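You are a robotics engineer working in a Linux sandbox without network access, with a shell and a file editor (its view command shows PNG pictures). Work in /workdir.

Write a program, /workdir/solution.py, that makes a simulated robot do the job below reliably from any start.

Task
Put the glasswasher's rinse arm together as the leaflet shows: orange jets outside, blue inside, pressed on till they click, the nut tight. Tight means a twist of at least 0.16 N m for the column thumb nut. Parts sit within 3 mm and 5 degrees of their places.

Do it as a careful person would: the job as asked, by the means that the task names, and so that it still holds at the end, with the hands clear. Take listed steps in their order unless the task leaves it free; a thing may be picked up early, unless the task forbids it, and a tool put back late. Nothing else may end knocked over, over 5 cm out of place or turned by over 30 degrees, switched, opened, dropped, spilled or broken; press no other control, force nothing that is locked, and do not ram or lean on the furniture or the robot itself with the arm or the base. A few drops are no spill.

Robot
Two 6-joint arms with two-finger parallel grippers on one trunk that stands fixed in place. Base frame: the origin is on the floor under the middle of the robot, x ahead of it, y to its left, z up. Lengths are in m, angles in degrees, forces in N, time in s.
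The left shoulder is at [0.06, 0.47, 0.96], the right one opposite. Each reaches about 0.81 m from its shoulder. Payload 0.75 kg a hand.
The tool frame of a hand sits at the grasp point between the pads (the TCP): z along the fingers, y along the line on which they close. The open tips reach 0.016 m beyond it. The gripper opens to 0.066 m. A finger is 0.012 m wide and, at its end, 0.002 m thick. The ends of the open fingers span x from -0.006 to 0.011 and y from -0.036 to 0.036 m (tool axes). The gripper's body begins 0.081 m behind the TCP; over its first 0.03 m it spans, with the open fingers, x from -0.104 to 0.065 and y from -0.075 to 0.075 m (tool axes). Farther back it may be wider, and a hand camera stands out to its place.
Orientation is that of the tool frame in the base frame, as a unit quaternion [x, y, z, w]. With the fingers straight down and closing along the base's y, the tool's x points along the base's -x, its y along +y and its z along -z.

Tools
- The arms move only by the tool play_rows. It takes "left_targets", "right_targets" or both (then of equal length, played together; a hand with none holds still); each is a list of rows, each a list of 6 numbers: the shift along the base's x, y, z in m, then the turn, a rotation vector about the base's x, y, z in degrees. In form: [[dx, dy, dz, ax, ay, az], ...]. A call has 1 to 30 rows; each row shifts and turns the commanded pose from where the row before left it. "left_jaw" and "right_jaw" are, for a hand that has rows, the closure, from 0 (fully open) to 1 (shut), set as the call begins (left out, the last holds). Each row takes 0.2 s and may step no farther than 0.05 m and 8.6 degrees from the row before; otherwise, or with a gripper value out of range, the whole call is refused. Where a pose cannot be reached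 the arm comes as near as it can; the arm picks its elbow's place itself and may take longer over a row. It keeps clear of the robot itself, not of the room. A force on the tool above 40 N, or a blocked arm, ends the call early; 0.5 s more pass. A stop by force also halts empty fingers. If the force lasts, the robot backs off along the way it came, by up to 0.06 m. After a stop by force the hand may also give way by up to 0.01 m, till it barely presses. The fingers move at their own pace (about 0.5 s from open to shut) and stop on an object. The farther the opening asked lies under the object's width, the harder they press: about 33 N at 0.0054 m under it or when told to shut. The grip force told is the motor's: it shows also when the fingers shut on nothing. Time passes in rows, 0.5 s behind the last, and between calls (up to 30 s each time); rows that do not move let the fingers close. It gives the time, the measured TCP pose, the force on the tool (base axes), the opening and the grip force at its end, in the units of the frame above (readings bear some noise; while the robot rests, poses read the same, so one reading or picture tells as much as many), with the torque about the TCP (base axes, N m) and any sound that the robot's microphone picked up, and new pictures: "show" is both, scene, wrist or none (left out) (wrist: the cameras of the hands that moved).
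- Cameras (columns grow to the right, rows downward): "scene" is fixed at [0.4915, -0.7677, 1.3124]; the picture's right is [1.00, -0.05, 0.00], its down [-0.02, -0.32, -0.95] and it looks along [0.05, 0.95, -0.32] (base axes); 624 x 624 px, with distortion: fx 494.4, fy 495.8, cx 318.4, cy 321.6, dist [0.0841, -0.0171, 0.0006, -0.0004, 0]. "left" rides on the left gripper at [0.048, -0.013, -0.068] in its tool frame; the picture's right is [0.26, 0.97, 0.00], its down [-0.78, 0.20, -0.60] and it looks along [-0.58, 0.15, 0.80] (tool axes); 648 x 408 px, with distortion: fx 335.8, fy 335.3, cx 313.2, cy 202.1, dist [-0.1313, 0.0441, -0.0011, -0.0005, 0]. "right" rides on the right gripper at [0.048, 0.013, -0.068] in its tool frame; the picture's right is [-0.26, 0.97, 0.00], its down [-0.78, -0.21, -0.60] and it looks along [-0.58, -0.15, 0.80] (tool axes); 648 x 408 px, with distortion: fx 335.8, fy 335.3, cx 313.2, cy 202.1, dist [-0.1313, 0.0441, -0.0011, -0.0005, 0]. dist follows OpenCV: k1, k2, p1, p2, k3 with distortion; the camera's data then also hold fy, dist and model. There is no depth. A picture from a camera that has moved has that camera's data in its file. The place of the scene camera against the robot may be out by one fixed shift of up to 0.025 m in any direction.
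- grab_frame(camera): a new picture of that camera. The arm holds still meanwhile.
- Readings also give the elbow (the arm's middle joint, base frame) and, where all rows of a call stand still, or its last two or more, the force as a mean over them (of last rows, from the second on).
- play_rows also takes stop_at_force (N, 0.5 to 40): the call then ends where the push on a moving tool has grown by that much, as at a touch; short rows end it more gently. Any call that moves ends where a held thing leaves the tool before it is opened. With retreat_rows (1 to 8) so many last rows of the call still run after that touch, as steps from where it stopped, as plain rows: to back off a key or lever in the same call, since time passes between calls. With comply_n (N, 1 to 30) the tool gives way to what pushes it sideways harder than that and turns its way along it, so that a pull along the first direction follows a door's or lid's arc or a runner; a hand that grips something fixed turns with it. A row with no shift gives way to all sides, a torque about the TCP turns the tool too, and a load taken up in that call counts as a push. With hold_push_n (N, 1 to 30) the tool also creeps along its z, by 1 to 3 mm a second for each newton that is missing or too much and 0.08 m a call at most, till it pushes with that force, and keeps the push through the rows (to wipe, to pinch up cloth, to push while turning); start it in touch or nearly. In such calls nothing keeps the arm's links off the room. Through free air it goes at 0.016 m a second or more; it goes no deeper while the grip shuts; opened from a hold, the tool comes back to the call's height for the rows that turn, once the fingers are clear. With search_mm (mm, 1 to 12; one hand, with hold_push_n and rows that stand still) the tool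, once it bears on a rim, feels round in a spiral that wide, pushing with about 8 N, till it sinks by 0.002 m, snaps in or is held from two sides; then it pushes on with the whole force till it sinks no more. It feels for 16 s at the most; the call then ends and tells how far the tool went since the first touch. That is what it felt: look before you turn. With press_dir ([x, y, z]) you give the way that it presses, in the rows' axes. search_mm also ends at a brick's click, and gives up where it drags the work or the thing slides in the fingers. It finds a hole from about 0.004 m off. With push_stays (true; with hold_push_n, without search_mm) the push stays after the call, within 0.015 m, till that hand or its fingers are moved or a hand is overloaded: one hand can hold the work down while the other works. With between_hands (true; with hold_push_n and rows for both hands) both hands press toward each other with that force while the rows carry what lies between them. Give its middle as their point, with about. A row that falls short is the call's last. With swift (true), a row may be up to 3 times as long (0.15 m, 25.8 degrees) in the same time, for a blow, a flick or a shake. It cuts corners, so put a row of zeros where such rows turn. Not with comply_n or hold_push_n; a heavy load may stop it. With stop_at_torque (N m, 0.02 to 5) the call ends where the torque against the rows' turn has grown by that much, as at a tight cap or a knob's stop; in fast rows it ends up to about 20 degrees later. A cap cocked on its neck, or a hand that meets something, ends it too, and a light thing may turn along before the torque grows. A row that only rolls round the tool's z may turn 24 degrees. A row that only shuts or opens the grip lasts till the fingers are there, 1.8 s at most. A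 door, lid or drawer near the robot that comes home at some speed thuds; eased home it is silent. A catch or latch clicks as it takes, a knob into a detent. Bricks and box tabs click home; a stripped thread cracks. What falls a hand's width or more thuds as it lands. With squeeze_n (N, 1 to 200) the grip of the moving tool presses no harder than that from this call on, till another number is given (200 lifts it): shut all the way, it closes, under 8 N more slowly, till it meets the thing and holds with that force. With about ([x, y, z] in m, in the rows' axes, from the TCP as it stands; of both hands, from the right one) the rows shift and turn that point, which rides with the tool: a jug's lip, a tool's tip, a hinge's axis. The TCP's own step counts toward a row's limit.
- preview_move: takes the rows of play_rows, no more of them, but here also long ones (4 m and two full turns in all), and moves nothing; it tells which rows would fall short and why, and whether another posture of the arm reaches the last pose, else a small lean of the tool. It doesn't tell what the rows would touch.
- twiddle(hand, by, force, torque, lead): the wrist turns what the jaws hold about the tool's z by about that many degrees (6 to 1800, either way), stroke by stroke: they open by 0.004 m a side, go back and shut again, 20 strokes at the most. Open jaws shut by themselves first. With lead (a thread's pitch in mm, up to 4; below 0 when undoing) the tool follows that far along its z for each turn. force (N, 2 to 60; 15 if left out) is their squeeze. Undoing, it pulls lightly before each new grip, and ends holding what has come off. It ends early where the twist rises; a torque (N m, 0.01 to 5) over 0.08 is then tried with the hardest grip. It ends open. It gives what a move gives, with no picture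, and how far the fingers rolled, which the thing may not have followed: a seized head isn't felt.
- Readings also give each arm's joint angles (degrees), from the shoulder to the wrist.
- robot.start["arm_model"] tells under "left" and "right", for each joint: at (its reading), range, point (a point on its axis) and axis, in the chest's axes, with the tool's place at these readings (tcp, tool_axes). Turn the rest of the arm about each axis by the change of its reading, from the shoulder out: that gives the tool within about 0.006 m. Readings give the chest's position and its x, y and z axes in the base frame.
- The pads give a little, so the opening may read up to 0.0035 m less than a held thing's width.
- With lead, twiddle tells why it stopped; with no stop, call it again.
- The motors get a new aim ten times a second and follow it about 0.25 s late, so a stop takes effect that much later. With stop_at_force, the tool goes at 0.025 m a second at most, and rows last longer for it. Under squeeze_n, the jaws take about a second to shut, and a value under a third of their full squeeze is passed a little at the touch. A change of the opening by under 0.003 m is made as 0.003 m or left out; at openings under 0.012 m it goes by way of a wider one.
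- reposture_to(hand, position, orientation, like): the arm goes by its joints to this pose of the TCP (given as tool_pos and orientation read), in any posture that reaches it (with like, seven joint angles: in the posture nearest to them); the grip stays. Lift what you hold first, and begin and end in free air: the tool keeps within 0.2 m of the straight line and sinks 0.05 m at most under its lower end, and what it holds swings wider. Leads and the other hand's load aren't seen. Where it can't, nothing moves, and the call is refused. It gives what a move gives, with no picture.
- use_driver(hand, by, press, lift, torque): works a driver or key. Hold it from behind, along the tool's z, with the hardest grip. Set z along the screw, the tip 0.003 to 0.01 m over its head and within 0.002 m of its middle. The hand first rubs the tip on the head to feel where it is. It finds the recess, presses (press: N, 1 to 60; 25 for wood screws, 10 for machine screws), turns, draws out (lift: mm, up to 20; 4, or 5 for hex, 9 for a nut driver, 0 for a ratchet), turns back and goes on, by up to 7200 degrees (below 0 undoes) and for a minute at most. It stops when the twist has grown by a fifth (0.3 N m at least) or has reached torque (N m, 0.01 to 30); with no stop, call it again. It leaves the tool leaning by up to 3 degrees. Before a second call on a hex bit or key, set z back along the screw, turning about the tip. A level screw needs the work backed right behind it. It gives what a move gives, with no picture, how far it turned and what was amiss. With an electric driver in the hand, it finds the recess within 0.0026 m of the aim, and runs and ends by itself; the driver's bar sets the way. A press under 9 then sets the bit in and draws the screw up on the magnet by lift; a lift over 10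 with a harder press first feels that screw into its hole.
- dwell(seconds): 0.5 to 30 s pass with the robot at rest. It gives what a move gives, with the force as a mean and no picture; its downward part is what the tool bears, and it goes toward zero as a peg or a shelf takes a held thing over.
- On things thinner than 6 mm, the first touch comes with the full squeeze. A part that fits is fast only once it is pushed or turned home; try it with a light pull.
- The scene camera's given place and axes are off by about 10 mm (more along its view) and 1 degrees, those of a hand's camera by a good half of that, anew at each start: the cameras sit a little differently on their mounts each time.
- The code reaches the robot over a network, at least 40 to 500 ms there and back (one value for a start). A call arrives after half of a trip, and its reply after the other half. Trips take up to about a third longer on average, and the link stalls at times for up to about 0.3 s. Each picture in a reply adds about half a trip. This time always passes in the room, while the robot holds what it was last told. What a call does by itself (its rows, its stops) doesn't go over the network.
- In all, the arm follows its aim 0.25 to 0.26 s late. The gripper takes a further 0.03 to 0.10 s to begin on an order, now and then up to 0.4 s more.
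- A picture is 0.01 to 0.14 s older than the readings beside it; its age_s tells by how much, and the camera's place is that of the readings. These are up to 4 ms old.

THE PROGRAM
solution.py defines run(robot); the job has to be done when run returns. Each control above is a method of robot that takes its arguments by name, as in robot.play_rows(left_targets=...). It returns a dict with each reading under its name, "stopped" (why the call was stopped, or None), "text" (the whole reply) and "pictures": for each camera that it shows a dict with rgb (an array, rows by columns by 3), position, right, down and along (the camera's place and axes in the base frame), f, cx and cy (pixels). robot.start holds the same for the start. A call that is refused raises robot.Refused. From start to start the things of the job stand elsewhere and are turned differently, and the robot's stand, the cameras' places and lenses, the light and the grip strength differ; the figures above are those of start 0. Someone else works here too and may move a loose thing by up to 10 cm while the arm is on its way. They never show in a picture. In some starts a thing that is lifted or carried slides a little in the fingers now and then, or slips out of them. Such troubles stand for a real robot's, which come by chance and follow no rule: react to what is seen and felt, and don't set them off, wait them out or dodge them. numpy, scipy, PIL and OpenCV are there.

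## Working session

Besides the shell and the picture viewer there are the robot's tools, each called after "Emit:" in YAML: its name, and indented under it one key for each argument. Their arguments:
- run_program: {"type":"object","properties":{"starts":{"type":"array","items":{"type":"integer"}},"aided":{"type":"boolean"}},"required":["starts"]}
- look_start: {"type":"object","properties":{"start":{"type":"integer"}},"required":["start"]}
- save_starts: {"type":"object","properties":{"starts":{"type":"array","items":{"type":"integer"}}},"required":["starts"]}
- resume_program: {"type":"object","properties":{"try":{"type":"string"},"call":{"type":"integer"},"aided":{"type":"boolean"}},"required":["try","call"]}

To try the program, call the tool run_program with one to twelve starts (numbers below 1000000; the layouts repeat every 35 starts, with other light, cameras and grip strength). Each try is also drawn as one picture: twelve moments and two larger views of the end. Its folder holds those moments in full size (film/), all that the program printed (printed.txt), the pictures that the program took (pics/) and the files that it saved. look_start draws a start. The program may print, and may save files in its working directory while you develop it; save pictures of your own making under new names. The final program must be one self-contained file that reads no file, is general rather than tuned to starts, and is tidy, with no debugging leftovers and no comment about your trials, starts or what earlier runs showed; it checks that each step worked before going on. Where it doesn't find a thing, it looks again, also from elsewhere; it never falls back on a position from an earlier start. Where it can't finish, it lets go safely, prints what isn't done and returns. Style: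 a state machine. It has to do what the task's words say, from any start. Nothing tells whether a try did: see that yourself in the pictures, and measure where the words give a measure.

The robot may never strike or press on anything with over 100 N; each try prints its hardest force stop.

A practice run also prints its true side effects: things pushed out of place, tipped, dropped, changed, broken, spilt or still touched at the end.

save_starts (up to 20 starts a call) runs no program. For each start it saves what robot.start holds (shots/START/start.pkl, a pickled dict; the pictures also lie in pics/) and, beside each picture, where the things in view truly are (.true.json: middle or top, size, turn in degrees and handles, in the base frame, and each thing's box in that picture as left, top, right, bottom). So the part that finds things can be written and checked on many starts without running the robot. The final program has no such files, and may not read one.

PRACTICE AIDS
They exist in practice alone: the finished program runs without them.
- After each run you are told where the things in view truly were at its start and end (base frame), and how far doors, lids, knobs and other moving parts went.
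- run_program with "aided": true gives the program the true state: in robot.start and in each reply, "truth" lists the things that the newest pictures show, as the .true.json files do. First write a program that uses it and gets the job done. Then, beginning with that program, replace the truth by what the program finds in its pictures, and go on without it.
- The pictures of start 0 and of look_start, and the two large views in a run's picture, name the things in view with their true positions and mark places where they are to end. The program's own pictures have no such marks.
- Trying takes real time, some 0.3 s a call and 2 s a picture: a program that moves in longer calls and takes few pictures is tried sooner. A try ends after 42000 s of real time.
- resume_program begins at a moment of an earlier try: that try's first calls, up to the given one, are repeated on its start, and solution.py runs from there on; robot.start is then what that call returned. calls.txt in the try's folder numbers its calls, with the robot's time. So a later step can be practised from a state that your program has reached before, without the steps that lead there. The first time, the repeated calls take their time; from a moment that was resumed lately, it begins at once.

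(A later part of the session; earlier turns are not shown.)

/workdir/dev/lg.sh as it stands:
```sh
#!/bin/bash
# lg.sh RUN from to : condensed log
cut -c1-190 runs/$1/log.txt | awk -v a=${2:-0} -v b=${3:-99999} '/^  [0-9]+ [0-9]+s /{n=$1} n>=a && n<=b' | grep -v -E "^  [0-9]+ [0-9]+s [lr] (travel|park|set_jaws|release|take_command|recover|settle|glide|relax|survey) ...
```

```bash
cd /workdir && dev/lg.sh 020_start5 0 330 | cut -c1-170 | grep -v -E "^  [0-9]+ [0-9]+s [lr] (lower|press)" | head -170
```

```text
== survey  t=0 cpu=0
calib (1.1383089923479812, 832) [0.6 -0.5 0.3 -1.5 1.6 0.5 0.0 0.5 -2.6 4.9 3.5 8.1 -0.0 0.1 -0.4] [-0.3 -0.1 -0.0 1.3 1.3 1.9 -0.0 -0.5 -1.5 -1.3 -2.2 2.6 0.4 0.1 -0.4]
     find rinse arm True [541.8 91.0 911.4] t0.0 h90 s0.79 c0.95   TRUE [548 90 925] y-90 t0
     find column True [423.9 90.3 911.8] t0.0 h145 s0.80 c0.93   TRUE [430 90 960] y-90 t0
     find white ring True [478.4 313.3 917.6] t0.0 h0 s0.93 c1.00   TRUE [485 313 918] y42 t0
     find red collar True [551.4 -126.3 916.9] t0.0 h0 s0.92 c0.82   TRUE [557 -128 917] y-21 t0
     find blue jet True [438.1 248.6 920.5] t90.0 h132 s0.72 c0.94   TRUE [445 248 920] y-176 t90
     find blue jet True [493.2 -249.9 907.6] t90.0 h-113 s0.85 c0.64   TRUE [498 -252 908] y-113 t90
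     find orange jet True [379.2 -176.8 919.7] t90.0 h108 s0.87 c0.48   TRUE [384 -179 920] y166 t90
     find orange jet True [371.9 297.7 920.0] t90.0 h159 s0.85 c0.45   TRUE [378 298 920] y-167 t90
     find thumb nut True [494.5 -126.4 918.9] t0.0 h0 s0.80 c0.80   TRUE [500 -128 919] y-21 t0
== choose  t=28 cpu=41
== stand_column column t=28 cpu=41
     find column True [426.5 91.8 910.0] t0.0 h-3 s0.63 c0.94   TRUE [430 90 960] y-90 t0
     near [424.1 90.3 911.1] t0.0 d [-2.4 -1.4 1.1 -0.0 0.0 -0.0] s0.80 n170   TRUE [430 90 960] y-90 t0
     settled [-0.6 -1.0 -0.7]
     settled [0.5 0.2 1.4]
!! SETBACK the fingers missed the column
== recover column t=71 cpu=42
== choose column t=75 cpu=42
== stand_column column t=75 cpu=42
     find column True [426.8 89.4 910.1] t0.0 h-13 s0.66 c0.88   TRUE [430 90 960] y-90 t0
     near [424.2 90.3 911.7] t0.0 d [-2.6 0.9 1.6 0.0 0.0 -0.0] s0.80 n160   TRUE [430 90 960] y-90 t0
     settled [-1.1 -1.0 0.8]
     settled [-0.6 -0.2 -0.0]
!! SETBACK the fingers missed the column
== recover column t=85 cpu=43
== choose column t=89 cpu=43
== stand_column column t=89 cpu=43
     find column True [427.0 89.7 909.8] t0.0 h-13 s0.71 c0.92   TRUE [430 90 960] y-90 t0
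     near [423.2 90.7 911.5] t0.0 d [-3.8 1.0 1.6 0.0 -0.0 0.0] s0.70 n161   TRUE [430 90 960] y-90 t0
     settled [-1.3 0.1 -1.5]
     settled [-0.4 0.2 -1.5]
!! SETBACK the fingers missed the column
== recover column t=100 cpu=44
== choose column t=105 cpu=44
== stand_column column t=105 cpu=44
     find column True [426.4 92.6 909.7] t0.0 h33 s0.71 c0.95   TRUE [430 90 960] y-90 t0
== choose column t=108 cpu=44
== look_closely white ring t=108 cpu=44
     find white ring True [478.7 313.2 918.0] t0.0 h0 s0.92 c1.00   TRUE [485 313 918] y42 t0
== pick white ring t=112 cpu=44
     PICK left cost 0.4 hold p-7 at [479 313 918] yaw 15 pitch -8 open 50 q[-19 26 79 -3 80 -33] seat None
     near [478.6 313.2 917.7] t0.0 d [-0.0 -0.0 -0.3 -0.0 0.0 0.0] s0.91 n93   TRUE [485 313 918] y42 t0
     settled [-0.9 -0.2 0.1]
     settled [-0.4 -0.2 -1.4]
     held [3.0 0.0 11.5] p-8.0 ay-0.1 taken [3.1 0.0 11.6] p-7.5 s0.89 n77 [481.6 312.7 972.4] t0.5   TRUE [488 313 973] y42 t0
== carry white ring t=126 cpu=45
     PLACE left cost 2.0 hold p-8 at [426 93 951] yaw -165 pitch -8 open 50 q[-50 33 60 9 82 115] seat col
== thread_on white ring t=126 cpu=45
     held [3.0 0.1 11.8] p-8.3 ay-0.0 taken [3.1 0.0 11.6] p-7.5 s0.68 n77 [403.7 85.6 1037.4] t0.5   TRUE [410 85 1039] y-138 t1
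     column True [424.3 90.2 909.7] t0.2 [424.0 90.1 909.7] s0.83 n144   TRUE [430 90 960] y-90 t0
     settled [0.1 -0.6 -1.3]
     lowered [-0.3 -0.1 1.8] of [54.4 46.4 38.4 30.4 22.4 14.4 6.4 -1.0]
== verify white ring t=149 cpu=45
     inplace white ring True d [-0.3 0.0 0.9] s0.76 n69 c0.97   TRUE [430 90 954] y-138 t0
== choose white ring t=149 cpu=45
== look_closely rinse arm t=149 cpu=45
     find rinse arm True [542.1 90.4 911.4] t0.0 h90 s0.77 c0.96   TRUE [548 90 925] y-90 t0
== pick rinse arm t=160 cpu=46
     PICK left cost 1.0 hold p-23 at [542 90 911] yaw 110 pitch -23 open 58 q[-34 43 51 -13 66 -141] seat None
     near [542.1 90.6 911.0] t0.0 d [0.0 0.2 -0.3 -0.0 -0.0 0.0] s0.71 n199   TRUE [548 90 925] y-90 t0
     settled [-0.1 -0.2 1.3]
     settled [-0.0 -0.0 -0.0]
     held [-3.2 -0.2 23.0] p-23.9 ay0.1 taken [-2.8 -0.0 22.9] p-22.7 s0.79 n109 [538.5 100.4 951.7] t2.4   TRUE [545 99 967] y-90 t1
== carry rinse arm t=175 cpu=51
     PLACE left cost 1.1 hold p-24 at [424 90 957] yaw 65 pitch -24 open 58 q[-37 31 64 -22 80 -99] seat col
== thread_on rinse arm t=175 cpu=51
     held [-3.2 -0.0 22.9] p-23.8 ay0.1 taken [-2.8 -0.0 22.9] p-22.7 s0.70 n109 [394.1 130.6 1024.6] t0.3   TRUE [400 130 1041] y-136 t2
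     column True [424.4 89.9 909.9] t0.1 [424.2 90.0 909.9] s0.76 n117   TRUE [430 90 960] y-90 t0
     settled [0.2 -0.6 -0.8]
     lowered [1.8 -1.5 36.7] of [42.7 34.7 26.7 18.7 10.7 -1.0]
!! SETBACK the rinse arm caught on the stud
== recover rinse arm t=186 cpu=52
== carry rinse arm t=188 cpu=52
     PLACE left cost 0.8 hold p-24 at [424 90 957] yaw 50 pitch -24 open 58 q[-37 37 54 -22 89 -87] seat col
== thread_on rinse arm t=188 cpu=52
     held [-3.1 -0.0 22.7] p-23.7 ay0.1 taken [-2.8 -0.0 22.9] p-22.7 s0.74 n109 [409.2 133.6 1021.5] t0.5   TRUE [415 133 1037] y-150 t2
     column True [424.3 89.7 910.2] t0.1 [424.1 89.7 910.2] s0.75 n118   TRUE [430 90 960] y-90 t0
     settled [-0.4 0.4 1.6]
     lowered [1.4 -0.6 34.9] of [42.7 34.7 26.7 18.7 10.7 -1.0]
!! SETBACK the rinse arm caught on the stud
== recover rinse arm t=197 cpu=52
== put_aside rinse arm t=200 cpu=52
     PLACE left cost 37.5 hold p-24 at [453 192 912] yaw 35 pitch -24 open 58 q[-27 36 64 -19 91 -60] seat None
== lay_down rinse arm t=200 cpu=52
     held [-3.0 -0.0 22.7] p-23.6 ay0.1 taken [-2.8 -0.0 22.9] p-22.7 s0.70 n109 [464.8 199.9 962.8] t0.3   TRUE [471 200 978] y-165 t1
     lowered [0.2 -1.2 -0.1] of [3.0 -1.5]
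== look_closely rinse arm t=210 cpu=53
     find rinse arm True [453.6 191.1 910.6] t0.0 h15 s0.77 c0.96   TRUE [459 191 925] y-165 t0
== pick rinse arm t=211 cpu=53
     PICK left cost 0.4 hold p-7 at [454 191 911] yaw 15 pitch -8 open 58 q[-33 32 68 -4 84 -47] seat None
     near [453.5 191.0 910.1] t0.0 d [-0.1 -0.1 -0.5 0.0 -0.0 0.0] s0.75 n208   TRUE [459 191 925] y-165 t0
     settled [0.8 -0.0 -1.4]
     settled [-0.5 -0.5 -0.7]
     held [0.9 0.1 22.5] p-7.0 ay-0.2 taken [0.8 -0.0 23.2] p-7.5 s0.65 n141 [458.2 194.0 961.7] t0.7   TRUE [465 194 977] y-165 t0
== carry rinse arm t=227 cpu=58
     PLACE left cost 1.5 hold p-7 at [424 90 958] yaw 105 pitch -7 open 58 q[-45 31 61 -2 81 -150] seat col
== thread_on rinse arm t=227 cpu=58
     held [0.6 0.1 22.5] p-7.7 ay-0.0 taken [0.8 -0.0 23.2] p-7.5 s0.68 n140 [376.9 102.3 1029.4] t0.7   TRUE [383 102 1045] y-75 t1
     column True [423.7 90.2 910.1] t0.0 [423.7 90.2 910.1] s0.67 n68   TRUE [430 90 960] y-90 t0
     settled [1.3 0.1 -1.5]
     lowered [1.0 -1.1 35.0] of [42.7 34.7 26.7 18.7 10.7 -1.0]
!! SETBACK the rinse arm caught on the stud
== recover rinse arm t=244 cpu=58
== carry rinse arm t=246 cpu=58
     PLACE left cost 0.5 hold p-8 at [424 90 958] yaw 105 pitch -8 open 58 q[-45 30 62 -2 80 -150] seat col
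== thread_on rinse arm t=246 cpu=58
     held [0.6 0.0 22.5] p-7.8 ay-0.0 taken [0.8 -0.0 23.2] p-7.5 s0.66 n140 [378.9 99.3 1024.2] t0.2   TRUE [385 99 1040] y-75 t0
     column True [424.0 90.7 910.2] t0.1 [423.9 90.7 910.2] s0.71 n104   TRUE [430 90 960] y-90 t0
     settled [-0.5 0.2 1.1]
     lowered [0.7 -0.9 0.7] of [42.7 34.7 26.7 18.7 10.7 -1.0]
== verify rinse arm t=262 cpu=59
     arm True [424.6 90.1 958.0] t0.8 y104.7 slope0.4 s0.73 n203   TRUE [430 90 973] y-76 t0   TRUE [430 90 960] y-90 t0
== choose rinse arm t=262 cpu=59
== look_closely blue jet t=262 cpu=59
     find blue jet True [493.3 -250.1 907.8] t90.0 h-113 s0.87 c0.86   TRUE [498 -252 908] y-113 t90
== pick blue jet t=270 cpu=60
     PICK right cost 4.3 hold p-52 at [493 -250 908] yaw 67 pitch 38 open 32 q[15 16 104 43 42 -83] seat None
     near [493.7 -249.7 907.7] t90.0 d [0.4 0.4 -0.1 -0.0 0.0 -0.2] s0.82 n61   TRUE [498 -252 908] y-113 t90
     settled [0.3 0.7 1.6]
     settled [0.8 0.1 -0.3]
     held [3.9 0.0 9.9] p-52.0 ay0.0 taken [3.5 0.0 10.1] p-52.2 s0.78 n40 [487.1 -266.9 956.0] t89.9   TRUE [492 -268 956] y-168 t90
== carry blue jet t=283 cpu=60
     PLACE right cost 3.2 hold p-52 at [407 154 985] yaw -135 pitch -52 open 32 q[66 46 48 -27 39 -148] seat 0.065
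== set_jet blue jet t=283 cpu=60
     held [4.0 0.0 9.8] p-51.8 ay0.0 taken [3.5 0.0 10.1] p-52.2 s0.78 n40 [393.6 139.6 1017.9] t0.7   TRUE [399 138 1018] y-135 t0
     arm True [425.4 90.8 957.4] t0.5 y104.8 slope0.2 s0.59 n110   TRUE [430 90 973] y-76 t0   TRUE [430 90 960] y-90 t0
     settled [-1.1 -0.3 -7.4]
     lowered [-0.9 0.6 1.2] of [6.3 2.3 -1.7 -5.7 -9.7]
== verify blue jet t=311 cpu=60
     arm True [424.9 91.4 957.5] t1.7 y110.3 slope-0.2 s0.52 n112   TRUE [430 89 973] y-70 t0   TRUE [430 90 960] y-90 t0
     inplace blue jet True d [1.1 -0.1 1.1] s0.76 n62 c0.87   TRUE [408 150 988] y-135 t0
== choose blue jet t=311 cpu=61
== look_closely blue jet t=311 cpu=61
     find blue jet True [437.0 246.9 919.5] t90.0 h132 s0.77 c0.98   TRUE [443 247 920] y-138 t90
== pick blue jet t=323 cpu=61
     PICK left cost 10.5 hold p-52 at [437 247 920] yaw -48 pitch 38 open 25 q[-25 3 121 -34 24 52] seat None
     near [437.1 247.1 918.5] t90.0 d [0.1 0.3 -1.1 0.0 0.0 0.0] s0.83 n60   TRUE [443 247 920] y-138 t90
     settled [0.1 1.2 2.3]
     settled [0.5 0.2 0.6]
     held [4.2 -0.0 9.9] p-52.0 ay0.1 taken [3.9 -0.0 10.9] p-52.3 s0.80 n43 [424.7 259.9 967.9] t89.8   TRUE [432 259 969] y-139 t90
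== carry blue jet t=337 cpu=61
     PLACE left cost 3.3 hold p-52 at [446 30 985] yaw -160 pitch -52 open 32 q[-66 44 51 54 82 89] seat -0.065
== set_jet blue jet t=337 cpu=61
     held [4.0 -0.0 10.1] p-51.9 ay0.0 taken [3.9 -0.0 10.9] p-52.3 s0.75 n42 [426.4 21.7 1015.2] t0.5   TRUE [433 21 1016] y-175 t1
     arm True [423.9 89.5 957.0] t0.5 y110.2 slope-0.2 s0.71 n143   TRUE [430 89 973] y-70 t0   TRUE [430 90 960] y-90 t0
     settled [0.2 -0.2 -0.9]
     lowered [-0.3 -0.8 3.0] of [6.3 2.3 -1.7 -5.7 -9.7]
     held [4.1 -0.0 10.1] p-51.9 ay0.1 taken [3.9 -0.0 10.9] p-52.3 s0.81 n42 [424.9 19.4 1015.8] t1.9   TRUE [431 19 1017] y-175 t2
     arm True [423.9 89.7 957.3] t0.8 y109.8 slope0.0 s0.71 n150   TRUE [430 89 973] y-70 t0   TRUE [430 90 960] y-90 t0
     settled [-0.4 0.4 -0.9]
     lowered [1.5 -0.0 0.6] of [6.3 2.3 -1.7 -5.7 -9.7]
== verify blue jet t=374 cpu=62
     arm False [424.8 90.0 956.9] t1.4 y114.4 slope0.2 s0.33 n98   TRUE [430 90 973] y-69 t0   TRUE [430 90 960] y-90 t0
     arm True [423.9 89.5 957.6] t2.1 y111.0 slope-0.7 s0.62 n146   TRUE [430 90 973] y-69 t0   TRUE [430 90 960] y-90 t0
     inplace blue jet True d [-0.7 -1.0 0.5] s0.85 n56 c0.96   TRUE [453 29 988] y-176 t0
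== choose blue jet t=379 cpu=63
== look_closely orange jet t=379 cpu=63
     find orange jet True [371.0 295.8 919.9] t90.0 h159 s0.81 c0.52   TRUE [378 296 920] y-112 t90
== pick orange jet t=383 cpu=64
     PICK left cost 4.5 hold p-52 at [371 296 920] yaw -21 pitch 38 open 32 q[-34 -13 138 26 18 -34] seat None
     near [370.5 296.7 918.8] t90.0 d [-0.5 0.9 -1.1 0.0 -0.0 0.1] s0.82 n52   TRUE [378 296 920] y-112 t90
     settled [0.1 0.2 0.7]
     settled [-0.3 -0.6 0.6]
     held [3.8 -0.0 10.8] p-52.3 ay0.1 taken [3.7 0.0 11.1] p-52.5 s0.78 n43 [354.6 301.7 967.0] t90.0   TRUE [362 301 968] y-113 t90
== carry orange jet t=394 cpu=64
     PLACE left cost 3.2 hold p-52 at [379 207 985] yaw 51 pitch -52 open 32 q[-18 22 89 -46 92 -61] seat 0.125
== set_jet orange jet t=394 cpu=64
     held [4.0 -0.0 10.6] p-51.8 ay0.1 taken [3.7 0.0 11.1] p-52.5 s0.81 n43 [392.3 224.4 1010.5] t1.0   TRUE [398 224 1010] y36 t1
```

```bash
cd /workdir && cat dev/mont.py; ls runs/020_start5/fit | tr '\n' ' '; cat dev/servo.py
```

```text
import cv2,sys,numpy as np,os,glob
def mont(files,out,cols=3,scale=1.0):
    ims=[]
    for f in files:
        im=cv2.imread(f) if isinstance(f,str) else f
        if im.shape[:2]!=(408,648) and isinstance(f,str):
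            k=408/im.shape[0]; t=cv2.resize(im,None,fx=k,fy=k,interpolation=cv2.INTER_AREA); im=np.zeros((408,648,3),np.uint8); im[:t.shape[0],:min(648,t.shape[1])]=t[:408,:648]
        if scale!=1: im=cv2.resize(im,None,fx=scale,fy=scale,interpolation=cv2.INTER_AREA if scale<1 else cv2.INTER_CUBIC)
        if isinstance(f,str): cv2.putText(im,os.path.basename(f)[:-4],(5,18),0,0.6,(0,255,255),2)
        ims.append(im)
    while len(ims)%cols: ims.append(np.zeros_like(ims[0]))
    cv2.imwrite(out,np.vstack([np.hstack(ims[i:i+cols]) for i in range(0,len(ims),cols)]))
if __name__=='__main__':
    d=sys.argv[1]; cols=int(sys.argv[2]); sc=float(sys.argv[3]); fs=[]
    for a in sys.argv[4:]:
        fs+=sorted(glob.glob(f'{d}/pics/{int(a):03d}_[lr]*.png')) if a.isdigit() else sorted(glob.glob(f'{d}/{a}'))
    mont(fs,'/workdir/dev/m.png',cols,sc)
012_find.jpg 013_near.jpg 021_find.jpg 022_near.jpg 029_find.jpg 030_near.jpg 039_find.jpg 040_find.jpg 041_near.jpg 049_held.jpg 050_col.jpg 050_held.jpg 063_placering.jpg 065_find.jpg 066_near.jpg 071_held.jpg 072_col.jpg 072_held.jpg 080_col.jpg 080_held.jpg 088_held.jpg 094_find.jpg 095_near.jpg 101_held.jpg 102_col.jpg 102_held.jpg 114_col.jpg 114_held.jpg 125_arm.jpg 127_find.jpg 128_near.jpg 134_held.jpg 135_arm.jpg 135_held.jpg 151_arm.jpg 151_placejet0.065.jpg 154_find.jpg 155_near.jpg 161_held.jpg 162_arm.jpg 162_held.jpg 171_arm.jpg 171_held.jpg 185_arm.jpg 186_arm.jpg 186_placejet-0.065.jpg 187_find.jpg 188_near.jpg 193_held.jpg 194_arm.jpg 194_held.jpg 209_arm.jpg 210_arm.jpg 210_placejet0.125.jpg 211_arm.jpg 211_placejet0.125.jpg 213_find.jpg 214_find.jpg 215_near.jpg 225_held.jpg 226_arm.jpg 226_held.jpg 238_arm.jpg 238_held.jpg 245_arm.jpg 245_held.jpg 252_arm.jpg 252_held.jpg 258_arm.jpg 258_held.jpg 265_arm.jpg 265_held.jpg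 276_arm.jpg 276_held.jpg 286_arm.jpg 286_held.jpg 296_arm.jpg 296_held.jpg 306_arm.jpg 306_held.jpg 316_arm.jpg 316_held.jpg 326_arm.jpg 326_held.jpg 336_held.jpg 342_find.jpg 343_near.jpg 351_held.jpg 352_arm.jpg 352_held.jpg 364_arm.jpg 364_placejet-0.125.jpg 365_find.jpg 366_near.jpg 371_held.jpg 372_col.jpg 372_held.jpg 383_placecollar.jpg 384_find.jpg 385_near.jpg 393_held.jpg 394_held.jpg 401_find.jpg 402_near.jpg 412_held.jpg 413_col.jpg 413_held.jpg 539_placenut.jpg 540_arm.jpg 540_placejet-0.065.jpg 540_placejet-0.125.jpg 540_placejet0.065.jpg 540_placejet0.125.jpg 540_placenut.jpg import sys,pickle,numpy as np
sys.path.insert(0,'dev')
from replay import replay
def collect(run):
    rec=[]
    def patch(m):
        m.shot=lambda *a,**k: None
        old=m.Rig.play
        def play(self,commands,openings=None,rest=0,look=False,**o):
            b={h:(h.command.copy(),h.q.copy(),h.torques.copy()) for h in commands}
            who=[f.f_code.co_name for f in (sys._getframe(i) for i in range(1,5))]
            r=old(self,commands,openings,rest,look,**o)
            for h in commands:
                rec.append(dict(n=self.robot.n,side=h.side,who=who,c0=b[h][0],q0=b[h][1],t0=b[h][2],c1=h.command.copy(),q1=h.q.copy(),t1=h.torques.copy(),path=np.array(commands[h]),rest=rest,load=h.load and h.load.part.name,ok=r,middle=h.middle.copy()))
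            return r
        m.Rig.play=play
    m=replay(run,patch=patch); pickle.dump(rec,open(f'{run}/servo.pk','wb'))
if __name__=='__main__':
    for r in sys.argv[1:]: collect('/workdir/runs/'+r)
```

```bash
cd /workdir && python dev/mont.py runs/020_start5 3 0.75 pics/../fit/135_arm.jpg fit/162_arm.jpg fit/194_arm.jpg fit/226_arm.jpg fit/352_arm.jpg fit/540_arm.jpg; grep -n "show" runs/020_start5/calls.txt | head -3; ls runs/020_start5/pics | head -100 | tr '\n' ' '
```

```text
000_left.json 000_left.png 000_right.json 000_right.png 000_scene.json 000_scene.png 003_left.json 003_left.png 003_right.json 003_right.png 005_left.json 005_left.png 005_right.json 005_right.png 006_left.json 006_left.png 006_right.json 006_right.png 008_left.json 008_left.png 008_right.json 008_right.png 009_left.json 009_left.png 009_right.json 009_right.png 011_left.json 011_left.png 011_right.json 011_right.png 012_left.json 012_left.png 012_right.json 012_right.png 014_left.json 014_left.png 014_right.json 014_right.png 017_left.json 017_left.png 018_left.json 018_left.png 028_left.json 028_left.png 030_left.json 030_left.png 039_left.json 039_left.png 040_left.json 040_left.png 051_left.json 051_left.png 053_left.json 053_left.png 054_left.json 054_left.png 064_left.json 064_left.png 065_left.json 065_left.png 080_left.json 080_left.png 083_left.json 083_left.png 085_left.json 085_left.png 091_left.json 091_left.png 092_left.json 092_left.png 102_left.json 102_left.png 111_left.json 111_left.png 116_left.json 116_left.png 118_left.json 118_left.png 119_left.json 119_left.png 126_left.json 126_left.png 127_left.json 127_left.png 140_left.json 140_left.png 152_left.json 152_left.png 155_right.json 155_right.png 156_right.json 156_right.png 163_right.json 163_right.png 164_right.json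 164_right.png 182_right.json 182_right.png 185_left.json 185_left.png 
```

View /workdir/dev/m.png

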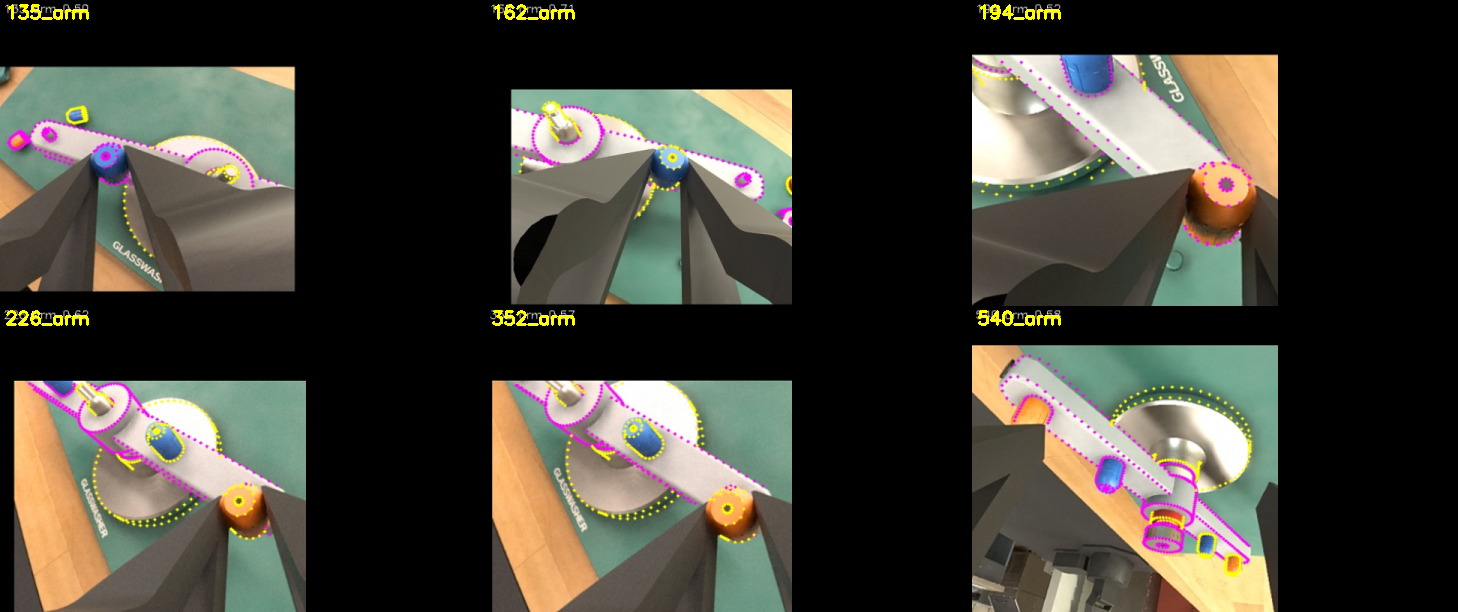

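```bash
cd /workdir && python - <<'E'
import cv2,numpy as np
fs=['020_start5/fit/012_find.jpg','020_start5/fit/013_near.jpg','020_start5/fit/039_find.jpg','020_start5/fit/050_col.jpg','020_start5/fit/072_col.jpg','020_start5/fit/372_col.jpg']
a=[cv2.imread('runs/'+f) for f in fs]
top=np.hstack(a[:4])
b=[cv2.imread('runs/020_start5/pics/%s_left.png'%n) for n in ('017','065')]
bot=np.hstack([cv2.resize(x,(800,504),interpolation=cv2.INTER_CUBIC) for x in b])
cv2.imwrite('dev/m.png',np.vstack([top,bot]))
E
```

```text
(no output)
```

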